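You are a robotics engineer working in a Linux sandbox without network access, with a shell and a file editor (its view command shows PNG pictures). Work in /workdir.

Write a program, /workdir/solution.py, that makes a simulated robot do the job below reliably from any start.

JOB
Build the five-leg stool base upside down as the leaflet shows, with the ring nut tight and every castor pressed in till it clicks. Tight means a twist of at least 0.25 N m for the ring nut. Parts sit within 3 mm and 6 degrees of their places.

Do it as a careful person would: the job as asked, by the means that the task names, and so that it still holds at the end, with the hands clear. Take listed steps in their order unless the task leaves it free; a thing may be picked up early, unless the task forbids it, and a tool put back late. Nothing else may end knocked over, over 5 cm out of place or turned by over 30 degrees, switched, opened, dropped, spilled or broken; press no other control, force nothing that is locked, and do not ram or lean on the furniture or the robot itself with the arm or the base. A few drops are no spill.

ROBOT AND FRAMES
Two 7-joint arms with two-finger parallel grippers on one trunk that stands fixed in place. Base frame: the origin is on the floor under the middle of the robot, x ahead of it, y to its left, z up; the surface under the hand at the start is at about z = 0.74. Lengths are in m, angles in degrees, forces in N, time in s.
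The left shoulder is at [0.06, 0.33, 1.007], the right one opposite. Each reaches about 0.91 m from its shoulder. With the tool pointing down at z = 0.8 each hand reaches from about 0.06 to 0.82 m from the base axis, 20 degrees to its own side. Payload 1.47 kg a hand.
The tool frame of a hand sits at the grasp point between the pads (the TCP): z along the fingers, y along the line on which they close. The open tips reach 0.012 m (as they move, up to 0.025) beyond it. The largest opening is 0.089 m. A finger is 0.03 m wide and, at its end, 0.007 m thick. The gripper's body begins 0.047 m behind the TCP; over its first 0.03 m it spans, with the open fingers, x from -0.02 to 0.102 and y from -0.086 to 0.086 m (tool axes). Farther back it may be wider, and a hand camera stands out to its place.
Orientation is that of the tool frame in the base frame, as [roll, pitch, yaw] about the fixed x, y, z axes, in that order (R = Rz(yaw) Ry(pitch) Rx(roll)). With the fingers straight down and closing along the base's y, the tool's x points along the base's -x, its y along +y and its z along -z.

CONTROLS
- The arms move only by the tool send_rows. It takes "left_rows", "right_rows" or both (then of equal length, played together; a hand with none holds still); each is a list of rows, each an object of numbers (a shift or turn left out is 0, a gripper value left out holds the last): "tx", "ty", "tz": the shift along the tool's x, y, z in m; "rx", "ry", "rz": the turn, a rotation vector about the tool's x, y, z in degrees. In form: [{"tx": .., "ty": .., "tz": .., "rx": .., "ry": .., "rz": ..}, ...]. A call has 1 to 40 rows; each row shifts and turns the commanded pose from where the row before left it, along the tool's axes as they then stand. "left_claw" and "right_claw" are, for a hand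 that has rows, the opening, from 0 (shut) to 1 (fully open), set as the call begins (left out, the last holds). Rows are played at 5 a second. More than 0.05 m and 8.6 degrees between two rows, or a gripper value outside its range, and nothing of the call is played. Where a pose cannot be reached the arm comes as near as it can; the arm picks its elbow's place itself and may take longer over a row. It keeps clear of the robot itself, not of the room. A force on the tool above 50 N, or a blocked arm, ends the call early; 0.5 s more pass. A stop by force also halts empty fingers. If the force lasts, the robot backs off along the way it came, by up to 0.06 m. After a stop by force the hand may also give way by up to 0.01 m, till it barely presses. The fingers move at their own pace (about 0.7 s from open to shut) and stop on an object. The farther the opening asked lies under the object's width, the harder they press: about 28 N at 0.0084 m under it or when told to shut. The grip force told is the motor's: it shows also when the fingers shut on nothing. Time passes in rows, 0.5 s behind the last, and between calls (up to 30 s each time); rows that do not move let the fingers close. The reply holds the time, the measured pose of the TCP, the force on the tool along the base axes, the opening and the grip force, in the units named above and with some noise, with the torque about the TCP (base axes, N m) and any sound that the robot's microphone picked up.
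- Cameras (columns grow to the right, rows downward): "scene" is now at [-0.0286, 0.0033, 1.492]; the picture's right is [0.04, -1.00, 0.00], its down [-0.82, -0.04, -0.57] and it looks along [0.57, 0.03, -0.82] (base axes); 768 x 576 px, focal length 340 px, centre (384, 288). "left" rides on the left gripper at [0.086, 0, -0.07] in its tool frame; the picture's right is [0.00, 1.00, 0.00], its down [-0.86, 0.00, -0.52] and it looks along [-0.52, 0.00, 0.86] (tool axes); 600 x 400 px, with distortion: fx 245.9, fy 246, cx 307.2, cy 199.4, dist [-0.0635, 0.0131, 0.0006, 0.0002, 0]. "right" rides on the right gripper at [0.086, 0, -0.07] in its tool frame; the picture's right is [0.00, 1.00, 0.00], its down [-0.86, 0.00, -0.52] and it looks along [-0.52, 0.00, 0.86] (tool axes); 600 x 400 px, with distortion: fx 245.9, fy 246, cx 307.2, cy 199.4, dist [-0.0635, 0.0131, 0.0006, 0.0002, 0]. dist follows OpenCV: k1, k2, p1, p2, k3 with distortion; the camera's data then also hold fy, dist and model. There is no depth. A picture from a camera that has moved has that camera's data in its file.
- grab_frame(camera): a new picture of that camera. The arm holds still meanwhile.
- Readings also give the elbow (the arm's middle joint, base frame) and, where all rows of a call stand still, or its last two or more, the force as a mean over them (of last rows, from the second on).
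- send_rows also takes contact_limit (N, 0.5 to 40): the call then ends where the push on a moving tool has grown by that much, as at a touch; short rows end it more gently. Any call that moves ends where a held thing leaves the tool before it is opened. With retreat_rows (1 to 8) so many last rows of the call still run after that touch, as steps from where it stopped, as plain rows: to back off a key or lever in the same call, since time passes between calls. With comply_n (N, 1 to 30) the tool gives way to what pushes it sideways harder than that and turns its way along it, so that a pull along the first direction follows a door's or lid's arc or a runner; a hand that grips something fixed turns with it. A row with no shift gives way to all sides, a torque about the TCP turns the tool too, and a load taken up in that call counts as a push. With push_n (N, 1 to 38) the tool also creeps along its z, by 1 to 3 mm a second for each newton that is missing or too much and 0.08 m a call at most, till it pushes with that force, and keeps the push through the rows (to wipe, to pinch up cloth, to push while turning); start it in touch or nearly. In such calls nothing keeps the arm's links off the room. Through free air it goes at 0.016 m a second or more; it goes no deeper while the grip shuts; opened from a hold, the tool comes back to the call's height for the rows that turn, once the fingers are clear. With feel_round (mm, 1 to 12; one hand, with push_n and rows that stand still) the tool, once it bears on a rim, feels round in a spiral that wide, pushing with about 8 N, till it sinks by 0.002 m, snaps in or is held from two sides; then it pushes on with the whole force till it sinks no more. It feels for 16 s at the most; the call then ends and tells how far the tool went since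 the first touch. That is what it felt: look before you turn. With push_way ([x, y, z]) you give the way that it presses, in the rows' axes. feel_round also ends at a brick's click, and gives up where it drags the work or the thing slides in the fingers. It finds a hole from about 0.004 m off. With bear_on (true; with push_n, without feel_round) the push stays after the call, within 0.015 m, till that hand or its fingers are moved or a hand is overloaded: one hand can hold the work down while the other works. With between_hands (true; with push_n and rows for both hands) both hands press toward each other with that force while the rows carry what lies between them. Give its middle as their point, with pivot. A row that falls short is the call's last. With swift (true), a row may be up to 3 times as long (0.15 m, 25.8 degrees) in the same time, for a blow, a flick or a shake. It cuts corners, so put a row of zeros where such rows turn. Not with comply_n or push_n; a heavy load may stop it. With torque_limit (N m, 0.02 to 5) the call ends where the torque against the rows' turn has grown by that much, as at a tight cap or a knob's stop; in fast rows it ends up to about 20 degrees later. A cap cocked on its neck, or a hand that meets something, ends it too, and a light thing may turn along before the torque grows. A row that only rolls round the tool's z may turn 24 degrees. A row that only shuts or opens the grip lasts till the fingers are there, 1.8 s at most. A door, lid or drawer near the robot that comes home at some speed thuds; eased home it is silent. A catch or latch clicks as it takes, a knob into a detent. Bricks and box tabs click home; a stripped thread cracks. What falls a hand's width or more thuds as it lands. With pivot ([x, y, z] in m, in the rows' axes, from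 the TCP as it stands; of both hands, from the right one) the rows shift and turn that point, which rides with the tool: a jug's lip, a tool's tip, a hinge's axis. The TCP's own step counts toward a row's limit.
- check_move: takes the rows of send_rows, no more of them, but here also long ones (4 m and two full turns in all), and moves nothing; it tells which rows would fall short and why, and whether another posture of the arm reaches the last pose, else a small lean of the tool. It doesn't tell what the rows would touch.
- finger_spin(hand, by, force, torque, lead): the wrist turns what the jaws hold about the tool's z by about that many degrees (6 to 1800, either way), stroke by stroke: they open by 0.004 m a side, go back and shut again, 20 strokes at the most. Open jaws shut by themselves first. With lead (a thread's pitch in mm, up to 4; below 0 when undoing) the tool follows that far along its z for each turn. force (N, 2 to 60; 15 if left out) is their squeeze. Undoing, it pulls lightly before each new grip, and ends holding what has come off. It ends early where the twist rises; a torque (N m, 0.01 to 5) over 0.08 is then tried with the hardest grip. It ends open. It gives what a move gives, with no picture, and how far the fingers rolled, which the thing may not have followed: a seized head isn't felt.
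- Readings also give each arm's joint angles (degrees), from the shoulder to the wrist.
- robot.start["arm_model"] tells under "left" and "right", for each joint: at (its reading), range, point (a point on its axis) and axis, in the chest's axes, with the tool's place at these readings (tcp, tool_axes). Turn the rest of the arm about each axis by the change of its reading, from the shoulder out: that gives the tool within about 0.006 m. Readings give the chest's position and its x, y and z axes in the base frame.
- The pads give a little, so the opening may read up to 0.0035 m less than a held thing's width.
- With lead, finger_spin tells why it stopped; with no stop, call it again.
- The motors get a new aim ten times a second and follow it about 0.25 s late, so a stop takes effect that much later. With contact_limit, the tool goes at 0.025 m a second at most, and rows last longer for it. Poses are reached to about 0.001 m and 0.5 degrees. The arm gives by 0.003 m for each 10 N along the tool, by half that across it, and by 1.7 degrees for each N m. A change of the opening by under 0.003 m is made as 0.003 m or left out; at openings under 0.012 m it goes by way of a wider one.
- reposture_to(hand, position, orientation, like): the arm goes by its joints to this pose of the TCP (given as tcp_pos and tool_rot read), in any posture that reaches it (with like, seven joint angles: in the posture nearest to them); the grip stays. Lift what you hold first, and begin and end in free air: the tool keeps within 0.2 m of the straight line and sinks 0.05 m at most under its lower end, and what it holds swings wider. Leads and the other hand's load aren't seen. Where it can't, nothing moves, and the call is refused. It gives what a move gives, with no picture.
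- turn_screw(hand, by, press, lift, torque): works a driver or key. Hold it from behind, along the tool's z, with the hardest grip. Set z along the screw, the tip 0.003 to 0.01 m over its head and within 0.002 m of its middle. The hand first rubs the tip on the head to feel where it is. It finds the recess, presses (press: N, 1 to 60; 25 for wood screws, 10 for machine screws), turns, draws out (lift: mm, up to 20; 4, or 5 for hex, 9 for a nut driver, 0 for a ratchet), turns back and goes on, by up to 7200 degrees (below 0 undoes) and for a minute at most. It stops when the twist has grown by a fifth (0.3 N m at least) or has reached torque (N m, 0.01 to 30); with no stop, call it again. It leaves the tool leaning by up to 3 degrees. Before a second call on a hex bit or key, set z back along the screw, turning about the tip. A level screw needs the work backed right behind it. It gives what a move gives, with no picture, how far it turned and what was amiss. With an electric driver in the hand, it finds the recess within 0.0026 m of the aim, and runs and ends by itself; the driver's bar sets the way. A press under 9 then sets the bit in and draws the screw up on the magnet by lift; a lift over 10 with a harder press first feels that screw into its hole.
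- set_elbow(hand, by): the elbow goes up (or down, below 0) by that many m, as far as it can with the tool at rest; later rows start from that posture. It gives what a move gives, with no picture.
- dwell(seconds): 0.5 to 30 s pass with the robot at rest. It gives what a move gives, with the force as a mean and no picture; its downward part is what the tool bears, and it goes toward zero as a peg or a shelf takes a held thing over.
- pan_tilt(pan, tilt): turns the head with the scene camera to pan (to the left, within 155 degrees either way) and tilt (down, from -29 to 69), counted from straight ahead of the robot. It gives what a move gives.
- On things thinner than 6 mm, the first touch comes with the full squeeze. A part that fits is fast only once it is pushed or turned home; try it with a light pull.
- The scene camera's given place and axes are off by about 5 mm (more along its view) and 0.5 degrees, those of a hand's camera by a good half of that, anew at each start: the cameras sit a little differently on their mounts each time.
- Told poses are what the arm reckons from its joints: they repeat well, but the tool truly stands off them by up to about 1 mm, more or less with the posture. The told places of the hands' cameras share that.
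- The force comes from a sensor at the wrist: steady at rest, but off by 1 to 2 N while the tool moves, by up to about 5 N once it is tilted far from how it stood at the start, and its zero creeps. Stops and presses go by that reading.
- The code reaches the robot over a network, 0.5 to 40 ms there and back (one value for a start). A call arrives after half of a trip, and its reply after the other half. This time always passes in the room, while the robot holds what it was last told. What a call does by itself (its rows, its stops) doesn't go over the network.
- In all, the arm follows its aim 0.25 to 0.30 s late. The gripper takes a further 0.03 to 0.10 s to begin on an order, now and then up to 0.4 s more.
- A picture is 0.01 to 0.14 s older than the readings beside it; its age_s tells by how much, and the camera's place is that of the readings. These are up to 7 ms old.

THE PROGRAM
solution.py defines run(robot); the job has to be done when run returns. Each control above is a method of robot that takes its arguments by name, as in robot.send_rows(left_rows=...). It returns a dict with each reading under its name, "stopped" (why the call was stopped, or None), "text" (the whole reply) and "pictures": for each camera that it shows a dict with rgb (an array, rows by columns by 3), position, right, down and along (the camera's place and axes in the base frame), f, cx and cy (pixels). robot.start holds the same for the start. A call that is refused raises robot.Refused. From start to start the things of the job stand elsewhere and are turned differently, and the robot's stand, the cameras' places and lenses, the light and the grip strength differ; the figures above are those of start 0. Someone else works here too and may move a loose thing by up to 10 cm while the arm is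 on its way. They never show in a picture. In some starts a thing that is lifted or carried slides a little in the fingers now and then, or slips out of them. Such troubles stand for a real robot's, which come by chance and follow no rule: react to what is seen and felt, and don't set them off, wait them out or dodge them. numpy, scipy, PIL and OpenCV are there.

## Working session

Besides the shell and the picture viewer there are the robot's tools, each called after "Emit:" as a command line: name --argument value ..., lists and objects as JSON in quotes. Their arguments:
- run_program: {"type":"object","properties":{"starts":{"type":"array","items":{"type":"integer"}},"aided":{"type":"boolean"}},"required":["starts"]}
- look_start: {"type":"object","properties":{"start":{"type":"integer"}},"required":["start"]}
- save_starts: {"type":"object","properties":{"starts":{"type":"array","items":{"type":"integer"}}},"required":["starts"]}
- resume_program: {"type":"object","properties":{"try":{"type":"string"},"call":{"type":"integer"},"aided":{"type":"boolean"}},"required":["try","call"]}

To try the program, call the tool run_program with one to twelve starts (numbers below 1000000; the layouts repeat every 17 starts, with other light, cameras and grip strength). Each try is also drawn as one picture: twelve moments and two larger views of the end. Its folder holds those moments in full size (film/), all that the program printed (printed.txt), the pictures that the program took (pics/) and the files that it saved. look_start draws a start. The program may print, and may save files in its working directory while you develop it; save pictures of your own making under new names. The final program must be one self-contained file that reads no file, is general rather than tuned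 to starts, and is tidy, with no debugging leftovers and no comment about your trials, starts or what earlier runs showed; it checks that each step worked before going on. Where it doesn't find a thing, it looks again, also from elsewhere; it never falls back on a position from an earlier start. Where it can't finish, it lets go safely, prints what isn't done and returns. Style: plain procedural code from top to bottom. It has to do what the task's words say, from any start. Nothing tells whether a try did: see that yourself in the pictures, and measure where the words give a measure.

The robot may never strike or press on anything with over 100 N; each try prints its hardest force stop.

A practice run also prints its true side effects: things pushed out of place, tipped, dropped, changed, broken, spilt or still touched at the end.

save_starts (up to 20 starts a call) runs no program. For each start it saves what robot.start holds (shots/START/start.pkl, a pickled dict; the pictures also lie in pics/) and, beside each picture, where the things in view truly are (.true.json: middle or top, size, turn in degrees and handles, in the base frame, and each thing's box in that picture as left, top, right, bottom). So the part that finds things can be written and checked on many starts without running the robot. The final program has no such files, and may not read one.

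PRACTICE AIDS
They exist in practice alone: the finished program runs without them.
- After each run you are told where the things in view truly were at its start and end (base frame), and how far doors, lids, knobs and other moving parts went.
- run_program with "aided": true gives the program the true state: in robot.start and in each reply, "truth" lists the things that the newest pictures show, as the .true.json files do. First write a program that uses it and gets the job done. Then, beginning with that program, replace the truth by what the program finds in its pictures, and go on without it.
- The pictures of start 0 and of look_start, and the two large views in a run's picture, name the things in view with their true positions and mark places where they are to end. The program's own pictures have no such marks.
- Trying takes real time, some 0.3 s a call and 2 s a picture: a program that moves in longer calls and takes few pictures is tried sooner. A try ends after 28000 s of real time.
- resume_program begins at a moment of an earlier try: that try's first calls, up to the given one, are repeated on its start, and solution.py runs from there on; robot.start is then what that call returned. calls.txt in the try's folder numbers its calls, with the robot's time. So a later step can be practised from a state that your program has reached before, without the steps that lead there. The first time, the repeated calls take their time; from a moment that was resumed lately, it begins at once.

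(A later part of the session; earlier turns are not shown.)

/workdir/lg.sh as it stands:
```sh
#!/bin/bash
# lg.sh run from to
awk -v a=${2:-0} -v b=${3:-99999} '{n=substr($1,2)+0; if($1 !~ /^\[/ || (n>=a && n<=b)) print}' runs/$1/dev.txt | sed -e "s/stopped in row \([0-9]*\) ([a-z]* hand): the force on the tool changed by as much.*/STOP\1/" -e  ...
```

Emit:
run_program --starts '[53,54,55,56,58,59,63,65,66,67]'

```text
start 53: the program ran to its end; ended at 1780 s after 1064 calls; force stops 0; side effects: none; picture: runs/021_start53/film.png
truly, at the start (base frame, m): slotted hub middle [0.457, 0.141, 0.777], turned -135.0 degrees; locking plate middle [0.575, -0.222, 0.768], turned -90.0 degrees; base leg middle [0.275, 0.572, 0.775], turned 67.0 degrees; socket insert middle [0.318, -0.288, 0.762], turned -55.0 degrees; base leg middle [0.372, 0.548, 0.775], turned 90.0 degrees; socket insert middle [0.401, -0.308, 0.767], turned -90.0 degrees; base leg middle [0.453, 0.588, 0.775], turned 87.0 degrees; socket insert middle [0.244, -0.319, 0.75], turned 80.0 degrees; base leg middle [0.54, 0.549, 0.775], turned 90.0 degrees; socket insert middle [0.579, -0.324, 0.767], turned -76.0 degrees; base leg middle [0.66, 0.408, 0.773], turned 66.0 degrees; socket insert middle [0.662, -0.116, 0.75], turned -175.0 degrees; ring nut middle [0.288, -0.161, 0.758], turned -163.0 degrees; grey castor middle [0.328, -0.343, 0.787], turned -83.0 degrees; grey castor middle [0.413, -0.371, 0.791], turned -87.0 degrees; grey castor middle [0.489, -0.378, 0.796], turned 0.0 degrees
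truly, at the end (base frame, m): slotted hub middle [0.477, 0.113, 0.777], turned -127.0 degrees; locking plate middle [0.477, 0.113, 0.794], turned 50.0 degrees; base leg middle [0.591, 0.028, 0.763], turned -37.0 degrees; socket insert middle [0.242, 0.118, 0.771], turned -15.0 degrees; base leg middle [0.335, 0.116, 0.763], turned 179.0 degrees; socket insert middle [0.409, 0.338, 0.771], turned 107.0 degrees; base leg middle [0.431, -0.021, 0.763], turned -109.0 degrees; base leg middle [0.593, 0.195, 0.763], turned 35.0 degrees; socket insert middle [0.67, 0.249, 0.771], turned -163.0 degrees; base leg middle [0.436, 0.249, 0.763], turned 107.0 degrees; ring nut middle [0.477, 0.113, 0.811], turned 174.0 degrees; grey castor middle [0.395, -0.125, 0.805], turned -109.0 degrees; grey castor middle [0.683, 0.258, 0.805], turned 35.0 degrees; grey castor middle [0.404, 0.354, 0.805], turned 107.0 degrees; grey castor middle [0.679, -0.038, 0.805], turned -37.0 degrees; grey castor middle [0.225, 0.118, 0.805], turned 179.0 degrees
Trouble: the leg did not go in.
The stool base is built.

start 54: the program ran to its end; ended at 1341 s after 858 calls; force stops 0; side effects: none; picture: runs/021_start54/film.png
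truly, at the start (base frame, m): slotted hub middle [0.643, 0.039, 0.777], turned -60.0 degrees; locking plate middle [0.675, -0.272, 0.768], turned -90.0 degrees; base leg middle [0.394, 0.509, 0.775], turned 84.0 degrees; socket insert middle [0.417, -0.358, 0.767], turned -90.0 degrees; base leg middle [0.51, 0.5, 0.775], turned 94.0 degrees; socket insert middle [0.501, -0.358, 0.767], turned -90.0 degrees; base leg middle [0.594, 0.506, 0.775], turned 94.0 degrees; socket insert middle [0.585, -0.358, 0.767], turned -90.0 degrees; base leg middle [0.678, 0.511, 0.775], turned 94.0 degrees; socket insert middle [0.777, -0.161, 0.755], turned -152.0 degrees; base leg middle [0.8, 0.435, 0.775], turned 54.0 degrees; socket insert middle [0.732, -0.366, 0.767], turned 85.0 degrees; ring nut middle [0.545, -0.202, 0.759], turned -41.0 degrees; grey castor middle [0.464, -0.521, 0.774], turned 148.0 degrees; grey castor middle [0.505, -0.428, 0.796], turned 0.0 degrees; grey castor middle [0.589, -0.428, 0.796], turned 0.0 degrees
truly, at the end (base frame, m): slotted hub middle [0.555, 0.051, 0.777], turned 78.0 degrees; locking plate middle [0.555, 0.051, 0.794], turned -147.0 degrees; base leg middle [0.54, 0.192, 0.763], turned 96.0 degrees; socket insert middle [0.326, 0.102, 0.771], turned 63.0 degrees; base leg middle [0.483, -0.072, 0.763], turned -120.0 degrees; socket insert middle [0.711, -0.125, 0.771], turned -168.0 degrees; base leg middle [0.685, 0.108, 0.763], turned 24.0 degrees; socket insert middle [0.77, 0.145, 0.771], turned 68.0 degrees; base leg middle [0.416, 0.082, 0.763], turned 167.0 degrees; socket insert middle [0.437, -0.152, 0.771], turned 15.0 degrees; base leg middle [0.649, -0.055, 0.763], turned -48.0 degrees; socket insert middle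 [0.53, 0.284, 0.771], turned 126.0 degrees; ring nut middle [0.555, 0.051, 0.811], turned -65.0 degrees; grey castor middle [0.428, -0.166, 0.805], turned -121.0 degrees; grey castor middle [0.785, 0.152, 0.805], turned 24.0 degrees; grey castor middle [0.722, -0.137, 0.805], turned -49.0 degrees
Trouble: the nut is not where it was.
The stool base is built.

start 55: the program ran to its end; ended at 1286 s after 809 calls; force stops 0; side effects: none; picture: runs/021_start55/film.png
truly, at the start (base frame, m): slotted hub middle [0.571, 0.072, 0.777], turned 35.0 degrees; locking plate middle [0.562, -0.268, 0.768], turned -87.0 degrees; base leg middle [0.32, 0.5, 0.775], turned 90.0 degrees; socket insert middle [0.308, -0.365, 0.767], turned -88.0 degrees; base leg middle [0.404, 0.5, 0.775], turned 90.0 degrees; socket insert middle [0.513, -0.385, 0.767], turned 133.0 degrees; base leg middle [0.488, 0.5, 0.775], turned 90.0 degrees; socket insert middle [0.446, -0.375, 0.767], turned 118.0 degrees; base leg middle [0.57, 0.524, 0.775], turned 90.0 degrees; socket insert middle [0.56, -0.354, 0.767], turned -88.0 degrees; base leg middle [0.715, 0.36, 0.763], turned 83.0 degrees; socket insert middle [0.687, -0.149, 0.75], turned -7.0 degrees; ring nut middle [0.382, -0.15, 0.749], turned -73.0 degrees; grey castor middle [0.315, -0.435, 0.796], turned 3.0 degrees; grey castor middle [0.399, -0.431, 0.796], turned 3.0 degrees; grey castor middle [0.478, -0.441, 0.791], turned 78.0 degrees
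truly, at the end (base frame, m): slotted hub middle [0.501, 0.06, 0.777], turned 24.0 degrees; locking plate middle [0.5, 0.059, 0.794], turned -46.0 degrees; base leg middle [0.623, -0.012, 0.763], turned -30.0 degrees; socket insert middle [0.451, -0.169, 0.771], turned 45.0 degrees; base leg middle [0.444, 0.189, 0.763], turned 114.0 degrees; base leg middle [0.36, 0.045, 0.763], turned -174.0 degrees; socket insert middle [0.407, 0.274, 0.771], turned -80.0 degrees; base leg middle [0.608, 0.154, 0.763], turned 41.0 degrees; socket insert middle [0.678, 0.215, 0.771], turned 71.0 degrees; base leg middle [0.47, -0.078, 0.763], turned -102.0 degrees; socket insert middle [0.267, 0.036, 0.771], turned -132.0 degrees; ring nut middle [0.501, 0.06, 0.811], turned -45.0 degrees; grey castor middle [0.4, 0.29, 0.805], turned 114.0 degrees; grey castor middle [0.718, -0.067, 0.805], turned -31.0 degrees; grey castor middle [0.69, 0.227, 0.805], turned 41.0 degrees; grey castor middle [0.251, 0.034, 0.805], turned -174.0 degrees
Trouble: the castor is not where it was.
The stool base is built.

start 56: the program ran to its end; ended at 1557 s after 949 calls; force stops 0; side effects: none; picture: runs/021_start56/film.png
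truly, at the start (base frame, m): slotted hub middle [0.684, 0.073, 0.777], turned -60.0 degrees; locking plate middle [0.725, -0.272, 0.768], turned -90.0 degrees; base leg middle [0.454, 0.518, 0.775], turned -60.0 degrees; socket insert middle [0.438, -0.351, 0.767], turned 147.0 degrees; base leg middle [0.563, 0.541, 0.775], turned 85.0 degrees; socket insert middle [0.503, -0.367, 0.767], turned 172.0 degrees; base leg middle [0.538, 0.318, 0.763], turned 2.0 degrees; socket insert middle [0.635, -0.358, 0.767], turned -90.0 degrees; base leg middle [0.719, 0.493, 0.775], turned 87.0 degrees; socket insert middle [0.832, -0.187, 0.755], turned -16.0 degrees; base leg middle [0.875, 0.496, 0.772], turned -32.0 degrees; socket insert middle [0.673, -0.368, 0.767], turned 74.0 degrees; ring nut middle [0.46, -0.212, 0.761], turned -89.0 degrees; grey castor middle [0.435, -0.47, 0.778], turned -9.0 degrees; grey castor middle [0.553, -0.46, 0.776], turned 56.0 degrees; grey castor middle [0.639, -0.428, 0.796], turned 0.0 degrees
truly, at the end (base frame, m): slotted hub middle [0.566, 0.111, 0.777], turned 126.0 degrees; locking plate middle [0.567, 0.111, 0.794], turned -129.0 degrees; base leg middle [0.609, -0.024, 0.763], turned -72.0 degrees; socket insert middle [0.802, 0.109, 0.771], turned -150.0 degrees; base leg middle [0.452, 0.196, 0.763], turned 144.0 degrees; socket insert middle [0.64, 0.334, 0.771], turned 112.0 degrees; base leg middle [0.451, 0.029, 0.763], turned -145.0 degrees; socket insert middle [0.378, 0.251, 0.771], turned -156.0 degrees; base leg middle [0.61, 0.246, 0.763], turned 72.0 degrees; socket insert middle [0.375, -0.024, 0.771], turned -41.0 degrees; base leg middle [0.709, 0.11, 0.763], turned 0.0 degrees; socket insert middle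 [0.638, -0.112, 0.771], turned 120.0 degrees; ring nut middle [0.566, 0.111, 0.811], turned 114.0 degrees; grey castor middle [0.643, -0.128, 0.805], turned -72.0 degrees; grey castor middle [0.361, -0.034, 0.805], turned -145.0 degrees; grey castor middle [0.819, 0.109, 0.805], turned 0.0 degrees
The stool base is built.

start 58: the program ran to its end; ended at 1903 s after 1248 calls; force stops 0; side effects: none; picture: runs/021_start58/film.png
truly, at the start (base frame, m): slotted hub middle [0.617, 0.142, 0.777], turned 64.0 degrees; locking plate middle [0.725, -0.222, 0.768], turned -90.0 degrees; base leg middle [0.428, 0.409, 0.772], turned 72.0 degrees; socket insert middle [0.447, -0.331, 0.767], turned 1.0 degrees; base leg middle [0.524, 0.561, 0.775], turned 90.0 degrees; socket insert middle [0.51, -0.307, 0.767], turned -114.0 degrees; base leg middle [0.606, 0.389, 0.763], turned -164.0 degrees; socket insert middle [0.583, -0.307, 0.767], turned 38.0 degrees; base leg middle [0.692, 0.562, 0.775], turned 90.0 degrees; socket insert middle [0.719, -0.308, 0.767], turned -90.0 degrees; base leg middle [0.855, 0.591, 0.77], turned -125.0 degrees; socket insert middle [0.758, -0.323, 0.767], turned -7.0 degrees; ring nut middle [0.611, -0.099, 0.749], turned -33.0 degrees; grey castor middle [0.411, -0.405, 0.772], turned 1.0 degrees; grey castor middle [0.555, -0.378, 0.796], turned 0.0 degrees; grey castor middle [0.639, -0.378, 0.796], turned 0.0 degrees
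truly, at the end (base frame, m): slotted hub middle [0.575, 0.162, 0.777], turned -157.0 degrees; locking plate middle [0.575, 0.162, 0.794], turned -30.0 degrees; base leg middle [0.467, 0.071, 0.763], turned -140.0 degrees; socket insert middle [0.666, -0.055, 0.771], turned -113.0 degrees; base leg middle [0.606, 0.3, 0.763], turned 77.0 degrees; socket insert middle [0.627, 0.391, 0.771], turned 77.0 degrees; base leg middle [0.63, 0.03, 0.763], turned -67.0 degrees; socket insert middle [0.81, 0.179, 0.771], turned 94.0 degrees; base leg middle [0.454, 0.236, 0.763], turned 149.0 degrees; socket insert middle [0.375, 0.285, 0.771], turned -60.0 degrees; base leg middle [0.717, 0.172, 0.763], turned 4.0 degrees; socket insert middle [0.396, 0.011, 0.771], turned 50.0 degrees; ring nut middle [0.575, 0.162, 0.811], turned 1.0 degrees; grey castor middle [0.672, -0.071, 0.805], turned -66.0 degrees; grey castor middle [0.631, 0.407, 0.805], turned 77.0 degrees; grey castor middle [0.826, 0.18, 0.805], turned 5.0 degrees
Trouble: the castor did not click.
Trouble: the castor did not click.
Trouble: the castor did not click.
Trouble: the castor did not click.
The stool base is built.

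start 59: the program ran to its end; ended at 1386 s after 885 calls; force stops 0; side effects: none; picture: runs/021_start59/film.png
truly, at the start (base frame, m): slotted hub middle [0.552, -0.028, 0.777], turned 164.0 degrees; locking plate middle [0.668, -0.334, 0.768], turned -92.0 degrees; base leg middle [0.42, 0.311, 0.772], turned 83.0 degrees; socket insert middle [0.407, -0.412, 0.767], turned -92.0 degrees; base leg middle [0.478, 0.461, 0.775], turned 90.0 degrees; socket insert middle [0.524, -0.41, 0.767], turned -115.0 degrees; base leg middle [0.562, 0.461, 0.775], turned 90.0 degrees; socket insert middle [0.575, -0.417, 0.767], turned -92.0 degrees; base leg middle [0.646, 0.461, 0.775], turned 90.0 degrees; socket insert middle [0.77, -0.313, 0.767], turned 171.0 degrees; base leg middle [0.749, 0.41, 0.775], turned 117.0 degrees; socket insert middle [0.771, -0.233, 0.755], turned -107.0 degrees; ring nut middle [0.383, -0.259, 0.758], turned -38.0 degrees; grey castor middle [0.379, -0.526, 0.777], turned 36.0 degrees; grey castor middle [0.471, -0.5, 0.791], turned 87.0 degrees; grey castor middle [0.578, -0.501, 0.791], turned 58.0 degrees
truly, at the end (base frame, m): slotted hub middle [0.565, 0.011, 0.777], turned 17.0 degrees; locking plate middle [0.566, 0.011, 0.794], turned -49.0 degrees; base leg middle [0.522, 0.146, 0.763], turned 108.0 degrees; socket insert middle [0.494, 0.234, 0.771], turned -179.0 degrees; base leg middle [0.422, 0.012, 0.763], turned 180.0 degrees; socket insert middle [0.753, -0.13, 0.771], turned 58.0 degrees; base leg middle [0.521, -0.124, 0.763], turned -108.0 degrees; socket insert middle [0.755, 0.149, 0.771], turned 111.0 degrees; base leg middle [0.68, 0.095, 0.763], turned 36.0 degrees;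 socket insert middle [0.491, -0.213, 0.771], turned 40.0 degrees; base leg middle [0.678, -0.074, 0.763], turned -37.0 degrees; socket insert middle [0.33, 0.012, 0.771], turned 75.0 degrees; ring nut middle [0.565, 0.011, 0.811], turned 115.0 degrees; grey castor middle [0.379, -0.526, 0.777], turned 36.0 degrees; grey castor middle [0.471, -0.5, 0.791], turned 87.0 degrees; grey castor middle [0.578, -0.501, 0.791], turned 58.0 degrees
Trouble: the leg slipped out.
Trouble: the castor is out of reach.
Trouble: the castor is out of reach.
Trouble: the castor is out of reach.
Trouble: the castor is out of reach.
Trouble: the castor is out of reach.
Trouble: the castor is out of reach.
Trouble: the castor is out of reach.
Not done: the castor could not be fitted.

start 63: the program ran to its end; ended at 749 s after 534 calls; force stops 0; side effects: none; picture: runs/021_start63/film.png
truly, at the start (base frame, m): slotted hub middle [0.689, 0.089, 0.777], turned -21.0 degrees; locking plate middle [0.725, -0.322, 0.768], turned -90.0 degrees; base leg middle [0.456, 0.454, 0.775], turned 91.0 degrees; socket insert middle [0.596, -0.415, 0.767], turned -104.0 degrees; base leg middle [0.529, 0.276, 0.77], turned 88.0 degrees; socket insert middle [0.526, -0.404, 0.767], turned -22.0 degrees; base leg middle [0.596, 0.367, 0.775], turned 90.0 degrees; socket insert middle [0.635, -0.408, 0.767], turned -90.0 degrees; base leg middle [0.708, 0.459, 0.775], turned 91.0 degrees; socket insert middle [0.799, -0.425, 0.767], turned 92.0 degrees; base leg middle [0.845, 0.477, 0.773], turned -71.0 degrees; socket insert middle [0.805, -0.231, 0.755], turned 18.0 degrees; ring nut middle [0.433, -0.393, 0.761], turned -162.0 degrees; grey castor middle [0.455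, -0.569, 0.768], turned -49.0 degrees; grey castor middle [0.55, -0.484, 0.791], turned 87.0 degrees; grey castor middle [0.639, -0.478, 0.796], turned 0.0 degrees
truly, at the end (base frame, m): slotted hub middle [0.62, -0.002, 0.777], turned -63.0 degrees; locking plate middle [0.621, -0.002, 0.794], turned 75.0 degrees; base leg middle [0.56, -0.13, 0.763], turned -114.0 degrees; socket insert middle [0.596, -0.415, 0.767], turned -104.0 degrees; base leg middle [0.602, 0.139, 0.763], turned 97.0 degrees; socket insert middle [0.526, -0.404, 0.767], turned -22.0 degrees; base leg middle [0.745, 0.066, 0.763], turned 29.0 degrees; socket insert middle [0.635, -0.408, 0.767], turned -90.0 degrees; base leg middle [0.48, 0.016, 0.763], turned 174.0 degrees; socket insert middle [0.799, -0.425, 0.767], turned 92.0 degrees; base leg middle [0.722, -0.101, 0.763], turned -44.0 degrees; socket insert middle [0.805, -0.231, 0.755], turned 18.0 degrees; ring nut middle [0.62, -0.002, 0.817], turned 17.0 degrees; grey castor middle [0.455, -0.569, 0.768], turned -49.0 degrees; grey castor middle [0.55, -0.484, 0.791], turned 87.0 degrees; grey castor middle [0.639, -0.478, 0.796], turned 0.0 degrees
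Trouble: a leg is not where it was.
Trouble: a leg is not where it was.
Trouble: a leg is not where it was.
Trouble: a leg is not where it was.
Trouble: a leg is not where it was.
Trouble: a leg is not where it was.
Trouble: a leg is not where it was.
Not done: the nut could not be fitted.

start 65: the program ran to its end; ended at 1725 s after 1090 calls; force stops 0; side effects: none; picture: runs/021_start65/film.png
truly, at the start (base frame, m): slotted hub middle [0.675, 0.068, 0.777], turned -118.0 degrees; locking plate middle [0.707, -0.22, 0.768], turned -87.0 degrees; base leg middle [0.418, 0.469, 0.775], turned 108.0 degrees; socket insert middle [0.453, -0.319, 0.767], turned -87.0 degrees; base leg middle [0.542, 0.523, 0.775], turned 94.0 degrees; socket insert middle [0.537, -0.315, 0.767], turned -87.0 degrees; base leg middle [0.62, 0.484, 0.775], turned 97.0 degrees; socket insert middle [0.585, -0.321, 0.767], turned 145.0 degrees; base leg middle [0.705, 0.463, 0.775], turned 79.0 degrees; socket insert middle [0.818, -0.177, 0.767], turned 154.0 degrees; base leg middle [0.84, 0.498, 0.773], turned 123.0 degrees; socket insert middle [0.729, -0.307, 0.767], turned 127.0 degrees; ring nut middle [0.552, -0.156, 0.758], turned 124.0 degrees; grey castor middle [0.483, -0.484, 0.779], turned 105.0 degrees; grey castor middle [0.545, -0.385, 0.796], turned 3.0 degrees; grey castor middle [0.629, -0.381, 0.796], turned 3.0 degrees
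truly, at the end (base frame, m): slotted hub middle [0.564, 0.101, 0.777], turned -19.0 degrees; locking plate middle [0.565, 0.101, 0.794], turned -80.0 degrees; base leg middle [0.449, 0.185, 0.763], turned 144.0 degrees; socket insert middle [0.635, -0.123, 0.771], turned 124.0 degrees; base leg middle [0.61, 0.236, 0.763], turned 71.0 degrees; socket insert middle [0.798, 0.094, 0.771], turned 148.0 degrees; base leg middle [0.449, 0.018, 0.763], turned -144.0 degrees; socket insert middle [0.374, 0.239, 0.771], turned 149.0 degrees; base leg middle [0.606, -0.034, 0.763], turned -72.0 degrees; socket insert middle [0.373, -0.037, 0.771], turned -63.0 degrees; base leg middle [0.706, 0.097, 0.763], turned -2.0 degrees; ring nut middle [0.564, 0.101, 0.811], turned 90.0 degrees; grey castor middle [0.483, -0.484, 0.779], turned 105.0 degrees; grey castor middle [0.545, -0.385, 0.796], turned 3.0 degrees; grey castor middle [0.644, 0.34, 0.805], turned 74.0 degrees; grey castor middle [0.815, 0.094, 0.806], turned -1.0 degrees
Trouble: the left hand met something.
Trouble: the castor did not click.
Trouble: the castor did not click.
Trouble: the castor did not click.
Trouble: the castor did not click.
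Trouble: the castor did not click.
Trouble: the castor did not click.
Trouble: the castor did not click.
Not done: the castor could not be fitted.

start 66: the program ran to its end; ended at 1114 s after 710 calls; force stops 0; side effects: none; picture: runs/021_start66/film.png
truly, at the start (base frame, m): slotted hub middle [0.607, 0.085, 0.777], turned -157.0 degrees; locking plate middle [0.725, -0.272, 0.768], turned -90.0 degrees; base leg middle [0.461, 0.482, 0.775], turned 76.0 degrees; socket insert middle [0.467, -0.358, 0.767], turned -90.0 degrees; base leg middle [0.534, 0.431, 0.775], turned 89.0 degrees; socket insert middle [0.551, -0.358, 0.767], turned -90.0 degrees; base leg middle [0.618, 0.431, 0.775], turned 89.0 degrees; socket insert middle [0.507, -0.364, 0.767], turned -35.0 degrees; base leg middle [0.702, 0.43, 0.775], turned 89.0 degrees; socket insert middle [0.672, -0.373, 0.767], turned -41.0 degrees; base leg middle [0.786, 0.429, 0.775], turned 89.0 degrees; socket insert middle [0.814, -0.22, 0.767], turned -50.0 degrees; ring nut middle [0.64, -0.166, 0.749], turned 15.0 degrees; grey castor middle [0.471, -0.428, 0.796], turned 0.0 degrees; grey castor middle [0.555, -0.428, 0.796], turned 0.0 degrees; grey castor middle [0.639, -0.428, 0.796], turned 0.0 degrees
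truly, at the end (base frame, m): slotted hub middle [0.607, 0.041, 0.777], turned 84.0 degrees; locking plate middle [0.608, 0.042, 0.794], turned -21.0 degrees; base leg middle [0.579, 0.18, 0.763], turned 101.0 degrees; socket insert middle [0.782, -0.116, 0.771], turned -147.0 degrees; base leg middle [0.731, 0.112, 0.763], turned 29.0 degrees; socket insert middle [0.561, 0.271, 0.771], turned 86.0 degrees; base leg middle [0.549, -0.088, 0.763], turned -114.0 degrees; socket insert middle [0.517, -0.273, 0.767], turned 15.0 degrees; base leg middle [0.466, 0.057, 0.763], turned 173.0 degrees; socket insert middle [0.812, 0.157, 0.771], turned -135.0 degrees; base leg middle [0.713, -0.054, 0.763], turned -42.0 degrees; socket insert middle [0.814, -0.22, 0.767], turned -50.0 degrees; ring nut middle [0.607, 0.041, 0.811], turned 113.0 degrees; grey castor middle [0.471, -0.428, 0.796], turned 0.0 degrees; grey castor middle [0.555, -0.428, 0.796], turned 0.0 degrees; grey castor middle [0.639, -0.428, 0.796], turned 0.0 degrees
Trouble: the leg was not gripped well.
Trouble: the insert was not gripped well.
Trouble: the insert is out of reach.
Trouble: the insert is out of reach.
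Trouble: the insert is out of reach.
Trouble: the insert is out of reach.
Trouble: the insert is out of reach.
Trouble: the insert is out of reach.
Not done: the insert could not be fitted.

start 67: the program ran to its end; ended at 1181 s after 740 calls; force stops 0; side effects: none; picture: runs/021_start67/film.png
truly, at the start (base frame, m): slotted hub middle [0.542, 0.199, 0.777], turned -167.0 degrees; locking plate middle [0.616, -0.221, 0.768], turned -89.0 degrees; base leg middle [0.361, 0.482, 0.775], turned 92.0 degrees; socket insert middle [0.389, -0.327, 0.767], turned -88.0 degrees; base leg middle [0.445, 0.485, 0.775], turned 92.0 degrees; socket insert middle [0.471, -0.31, 0.767], turned 24.0 degrees; base leg middle [0.538, 0.477, 0.775], turned 87.0 degrees; socket insert middle [0.528, -0.309, 0.767], turned -89.0 degrees; base leg middle [0.612, 0.491, 0.775], turned 92.0 degrees; socket insert middle [0.569, -0.303, 0.767], turned 91.0 degrees; base leg middle [0.696, 0.494, 0.775], turned 92.0 degrees; socket insert middle [0.696, -0.305, 0.767], turned -89.0 degrees; ring nut middle [0.325, -0.099, 0.749], turned 175.0 degrees; grey castor middle [0.366, -0.383, 0.796], turned 2.0 degrees; grey castor middle [0.45, -0.381, 0.796], turned 2.0 degrees; grey castor middle [0.53, -0.389, 0.791], turned 54.0 degrees
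truly, at the end (base frame, m): slotted hub middle [0.518, 0.091, 0.777], turned 78.0 degrees; locking plate middle [0.518, 0.091, 0.794], turned 87.0 degrees; base leg middle [0.612, -0.015, 0.763], turned -48.0 degrees; socket insert middle [0.398, -0.111, 0.771], turned 89.0 degrees; base leg middle [0.648, 0.147, 0.763], turned 23.0 degrees; socket insert middle [0.288, 0.143, 0.771], turned -163.0 degrees; base leg middle [0.505, 0.232, 0.763], turned 95.0 degrees; socket insert middle [0.674, -0.084, 0.771], turned -168.0 degrees; base leg middle [0.446, -0.031, 0.763], turned -121.0 degrees; socket insert middle [0.497, 0.325, 0.771], turned -84.0 degrees; base leg middle [0.378, 0.122, 0.763], turned 167.0 degrees; socket insert middle [0.734, 0.183, 0.771], turned 113.0 degrees; ring nut middle [0.518, 0.091, 0.811], turned -154.0 degrees; grey castor middle [0.271, 0.146, 0.805], turned 167.0 degrees; grey castor middle [0.686, -0.096, 0.805], turned -48.0 degrees; grey castor middle [0.495, 0.342, 0.805], turned 95.0 degrees
The stool base is built.
```

```bash
cd /workdir; tail -qn1 runs/021_*/dev.txt | cut -c1-80; echo; grep -h -A4 "  press" runs/021_start5[3-6]/dev.txt runs/021_start67/dev.txt | grep "press\|heard\|F \[" | sed -e "s/^\[[0-9]* t[0-9]*\] *//; s/right\|left//; s/{}//; s/Tz [-0-9.]*//; s/w 4[0-9.]*//; s/heard: //" | tr '\n' ' ' | sed 's/press/\npress/g; s/  */ /g; s/, / /g' | cut -c1-200
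```

```text
[1064 t1780] END real 3352 cpu 346 mem 420
[858 t1341] END real 2823 cpu 264 mem 440
[809 t1286] END real 2620 cpu 199 mem 417
[949 t1557] END real 3055 cpu 296 mem 440
[1248 t1903] END real 3487 cpu 302 mem 424
[885 t1386] END real 2737 cpu 284 mem 453
[534 t749] END real 1416 cpu 174 mem 430
[1090 t1725] END real 3426 cpu 327 mem 432
[710 t1114] END real 2344 cpu 245 mem 351
[740 t1181] END real 2377 cpu 203 mem 401


press [-0.5 0.0 3.4] turn [-0.0 0.3 0.0] F [-6.2 -0.2 11.8] z 833.6 F [-6.3 0.3 15.6] z 833.5 F [-9.7 0.2 19.0] z 832.6 snap F [-7.7 0.1 12.7] z 832.6 
press [-0.6 0.3 1.5] turn [0.1 -0.0 -0.1] F [-4.6 0.3 17.5] z 834.3 F [-4.6 0.5 21.3] z 833.5 snap F [0.5 -1.3 7.5] z 833.6 
press [3.3 -0.9 4.3] turn [-0.3 -0.5 -0.1] F [-4.1 -1.5 11.3] z 831.4 F [-6.2 -2.6 15.3] z 831.2 F [-7.0 -2.9 17.5] z 830.8 F [-10.3 -3.6 20.9] z 830.4 snap 
press [0.7 1.8 1.5] turn [-0.0 0.1 0.0] F [-1.9 -5.1 16.1] z 834.0 F [-2.8 -6.2 20.2] z 833.2 snap F [-0.5 -0.5 8.2] z 833.2 
press [0.0 0.0 2.5] turn [-0.1 -0.1 0.0] F [-3.2 -3.7 17.1] z 833.2 F [-7.0 -7.0 24.5] z 832.3 snap F [-1.4 -2.0 9.0] z 832.3 
press [-0.1 -0.4 3.1] turn [0.0 0.1 0.1] F [-3.0 0.8 8.3] z 834.1 F [-4.5 0.6 11.6] z 833.9 F [-5.8 1.0 14.9] z 833.8 F [-9.9 1.7 18.1] z 832.9 snap 
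press [0.7 1.0 3.9] turn [0.5 0.2 0.1] F [-2.6 -2.2 9.5] z 831.3 F [-3.3 -3.4 12.5] z 831.2 F [-3.8 -4.7 15.5] z 831.0 F [-5.1 -6.6 18.2] z 830.2 snap 
press [5.0 -1.4 3.5] turn [-0.2 -0.4 0.2] F [-3.3 -0.8 11.1] z 832.7 F [-4.6 -1.4 14.7] z 832.5 F [-6.2 -1.8 17.2] z 831.8 F [-9.6 -2.2 21.5] z 831.5 snap 
press [0.2 2.8 1.5] turn [-0.0 -0.1 -0.2] F [-3.4 -4.9 15.8] z 833.8 F [-4.5 -5.7 19.5] z 833.6 F [-6.0 -7.3 24.5] z 833.0 snap F [-3.1 -2.9 11.9] z 833.0 
press [0.6 0.6 1.7] turn [-0.1 -0.2 0.0] F [-6.0 -4.8 18.6] z 834.7 F [-9.5 -6.8 24.4] z 833.5 snap F [-2.0 -1.9 8.2] z 833.6 
press [-0.1 -0.5 3.2] turn [-0.1 0.0 -0.3] F [-4.9 0.4 12.1] z 833.2 F [-7.1 0.4 15.9] z 832.9 F [-8.5 1.2 19.4] z 832.1 snap F [-5.4 -0.8 11.9] z 832.1 
press [1.4 0.1 3.2] turn [-0.3 -0.3 -0.3] F [-1.3 0.0 7.8] z 832.6 F [-2.8 -0.9 11.4] z 832.4 F [-2.5 -1.1 13.3] z 832.2 F [-5.1 -1.3 16.7] z 831.4 snap 
press [-0.5 0.1 1.6] turn [0.1 0.6 0.1] F [-6.9 3.5 20.3] z 834.3 F [-9.7 6.3 25.7] z 833.5 snap F [-2.6 4.3 9.1] z 833.5 
press [-1.9 0.1 1.5] turn [-0.1 0.4 0.0] F [-4.7 -2.2 16.1] z 833.5 F [-7.1 -3.8 21.1] z 832.6 snap F [-2.8 -0.8 10.3] z 832.6 
press [0.5 0.2 2.4] turn [0.0 -0.2 -0.3] F [-3.3 -2.6 17.5] z 833.0 F [-4.6 -5.7 24.8] z 832.2 snap F [0.5 0.9 6.2] z 832.2 
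press [1.4 -0.6 2.4] turn [-0.3 -0.4 -0.4] F [-4.5 -0.1 12.4] z 834.2 F [-6.3 0.1 16.9] z 833.8 F [-6.4 0.1 19.9] z 833.1 snap F [-2.9 -0.7 11.7] z 833.2 
press [-1.0 -1.2 3.5] turn [-0.3 0.4 0.3] F [-6.3 1.1 9.4] z 834.0 F [-7.9 1.7 12.7] z 833.8 F [-9.2 2.2 14.9] z 833.7 F [-12.7 3.2 17.3] z 832.7 snap 
press [-0.9 2.1 4.8] turn [0.2 0.7 -0.4] F [-2.5 -3.8 14.1] z 840.1 F [-2.4 -4.6 16.4] z 839.9 F [-2.3 -4.5 19.3] z 839.4 snap F [-0.7 -2.1 12.2] z 839.4 
press [0.2 -2.1 1.8] turn [-0.2 -0.1 0.2] F [-4.6 -1.4 13.1] z 833.7 F [-5.2 -2.3 16.9] z 833.5 F [-6.8 -3.7 20.0] z 832.4 snap F [-2.3 -0.7 11.3] z 832.4 
press [0.4 1.9 1.5] turn [-0.1 -0.1 -0.3] F [-7.4 -6.9 19.8] z 834.6 F [-9.1 -8.9 24.5] z 833.7 snap F [-4.0 -3.5 9.2] z 833.7 
press [0.1 -0.2 2.9] turn [0.0 -0.0 0.1] F [-4.3 1.4 11.3] z 833.9 F [-5.6 1.6 13.7] z 833.8 F [-7.5 1.5 17.5] z 833.7 F [-10.8 2.1 20.9] z 832.9 snap 
press [0.5 -0.2 3.1] turn [-0.2 0.0 -0.1] F [-4.5 1.0 15.7] z 833.2 F [-4.5 1.7 19.9] z 832.0 snap F [-0.2 0.0 8.8] z 832.1 
press [4.6 -3.4 4.9] turn [0.0 -0.4 0.3] F [-2.4 -0.7 9.8] z 833.8 F [-3.7 -1.4 12.9] z 833.7 F [-5.6 -2.1 17.2] z 833.6 F [-8.1 -2.5 20.7] z 832.7 snap 
press [1.1 -0.8 4.4] turn [-0.1 0.0 -0.2] F [-0.5 -4.3 13.3] z 833.9 F [-0.3 -5.6 16.7] z 833.0 snap F [0.9 -1.2 8.2] z 833.0 
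press [-0.1 0.4 1.4] turn [0.4 0.2 0.1] F [-6.5 -5.8 20.0] z 834.2 F [-9.1 -9.1 25.5] z 833.5 snap F [-3.4 -4.8 9.9] z 833.6 
```

```bash
cd /workdir; n=$(grep -m1 "did not click" runs/021_start58/dev.txt | sed 's/^\[\([0-9]*\).*/\1/'); ./lg.sh 021_start58 $((n-45)) $((n+130)) 150 | grep -v "POSTURE\|see leg" | head -70
```

```text
724 fit castor 4 .54 [-.8 0 .6] 
724 found castor .54 [.6 -.5 .1 -3.1 .4 .6] None
724 grip left castor [503.6 -93.3 744.2] [-.8 0 .6] fit cost .5 lean 22 w 48
729 see castor True [.49] [-.3 -2.2 1.5 -.1 -.1 -.4]
731 left {cl: 5} F [-.5 .2 .3] w 59.2 z 781.0 Tz .02 
732 gripped True w 48.0
735 line_up leg [807.2 180.5 762.6] lean 30 cost .0
737 held castor [.5] .5 [-.8 -1 -.3 -.3 .2 -.1] w 48.0
740 held castor [.46] .46 [-.9 -.9 -.2 -.6 .2 -.6] w 48.0
743 held castor [.49] .49 [-.7 -.9 0 -.5 .1 -.4] w 48.0
746 held castor [.48] .48 [-.9 -.3 -.2 -.6 .1 -.4] w 48.0
746 offset [.5 .3 59.6]
748 left {cl: 5 cn: 2} F [-1.7 .2 .2] w 48.0 z 833.9 Tz .02 STOP9
748 lowered [-1 -.4 3.7]
748 press [-1 -.4 3.7] turn [0 0 -.3]
749 left {} F [-6.2 1.4 9.6] w 48.0 z 833.4 Tz .02 
750 left {} F [-7.9 2.1 12.8] w 48.0 z 833.1 Tz .0 
751 left {} F [-9.4 2.6 15.8] w 48.0 z 832.8 Tz -.01 
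752 left {} F [-8.6 2.7 17.5] w 48.0 z 832.2 Tz -.01 
753 left {} F [-6.3 2 12.8] w 48.0 z 832.5 Tz .0 
759 left {cl: 30} F [1.7 .7 11.7] w 14.4 z 875.0 Tz .01 
760 tamp castor -.7
764 left {cl: 40} F [.2 .5 13] w 14.4 z 874.3 Tz .02 
765 tamp castor -1.4
765 FAILED fit_castor the castor did not click
765 RECOVER castor
767 FIND_STOOL
776 see hub True [.66] [.5 0 0 0 0 0]
776 HUNT castor
791 fit castor 4 .6 [0 0 1] True
791 found castor .6 [-1.1 -.8 2.1 0 -.2 -1.1] True
791 FIT_CASTOR castor
791 SWIVEL castor
791 grip left castor [810.9 180 765] [0 0 1] fit cost .5 lean 30 w 48
795 see castor True [.56] [-2.3 -1.3 0 0 0 0]
797 left {cl: 5} F [-.3 -.1 -.3] w 60.0 z 833.1 Tz .03 
798 gripped True w 48.0
799 press [-2.4 -1.3 1.5] turn [-.2 .3 -.1]
800 left {} F [-2 .1 9.3] w 48.0 z 833.1 Tz .03 
801 left {} F [-3.6 .5 12.3] w 48.0 z 833.0 Tz .04 
802 left {} F [-5.8 1.9 14.7] w 48.0 z 832.8 Tz .01 
803 left {} F [-7.2 1.8 16.8] w 48.0 z 832.2 Tz .01 
804 left {} F [-5.5 1.1 12.6] w 48.0 z 832.4 Tz .01 
810 left {cl: 30} F [.5 .5 9.5] w 13.6 z 874.6 Tz .03 
811 tamp castor -2.1
815 left {cl: 40} F [-.2 1.2 13.9] w 13.6 z 874.4 Tz -.01 
816 tamp castor -2.3
816 FAILED fit_castor the castor did not click
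816 RECOVER castor
818 FIND_STOOL
827 see hub True [.66] [.1 0 0 0 0 0]
827 HUNT castor
842 fit castor 4 .6 [0 0 1] True
842 found castor .6 [-1.7 -1.8 1.3 0 0 -.4] True
842 LOOK_AGAIN
881 FIT_CASTOR castor
881 SWIVEL castor
881 grip left castor [811 180.1 765] [0 0 1] fit cost .5 lean 30 w 48
885 see castor True [.59] [-2.6 -2.4 0 0 0 0]
887 left {cl: 5} F [.1 -.4 -.3] w 60.0 z 833.3 Tz .06 
888 gripped True w 48.0
889 press [-2.8 -2.5 1.5] turn [.1 .1 -.2]
890 left {} F [-4.7 1.5 9.8] w 48.0 z 833.3 Tz .02 
891 left {} F [-4.6 1.6 12.3] w 48.0 z 833.3 Tz .04 
892 left {} F [-7.1 2.2 15.1] w 48.0 z 833.0 Tz .02 
893 left {} F [-8.6 2.8 17.1] w 48.0 z 832.1 Tz -.01 
894 left {} F [-4.4 1.7 12.9] w 48.0 z 832.5 Tz .03 
```

```bash
cd /workdir && wc -l src/*.py && ls runs | tail -30
```

```text
    83 src/a_geometry.py
   177 src/b_arm.py
   114 src/c_shapes.py
   118 src/d_models.py
   225 src/e_sight.py
   345 src/f_finding.py
   223 src/g_motion.py
   240 src/h_grasps.py
   299 src/i_handling.py
   414 src/j_job.py
  2238 total
018_start22
018_start23
018_start24
018_start25
019_start26
019_start27
019_start28
019_start29
019_start30
019_start31
019_start32
019_start33
020_start34
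020_start35
020_start36
020_start37
020_start38
020_start43
020_start46
020_start48
021_start53
021_start54
021_start55
021_start56
021_start58
021_start59
021_start63
021_start65
021_start66
021_start67
```

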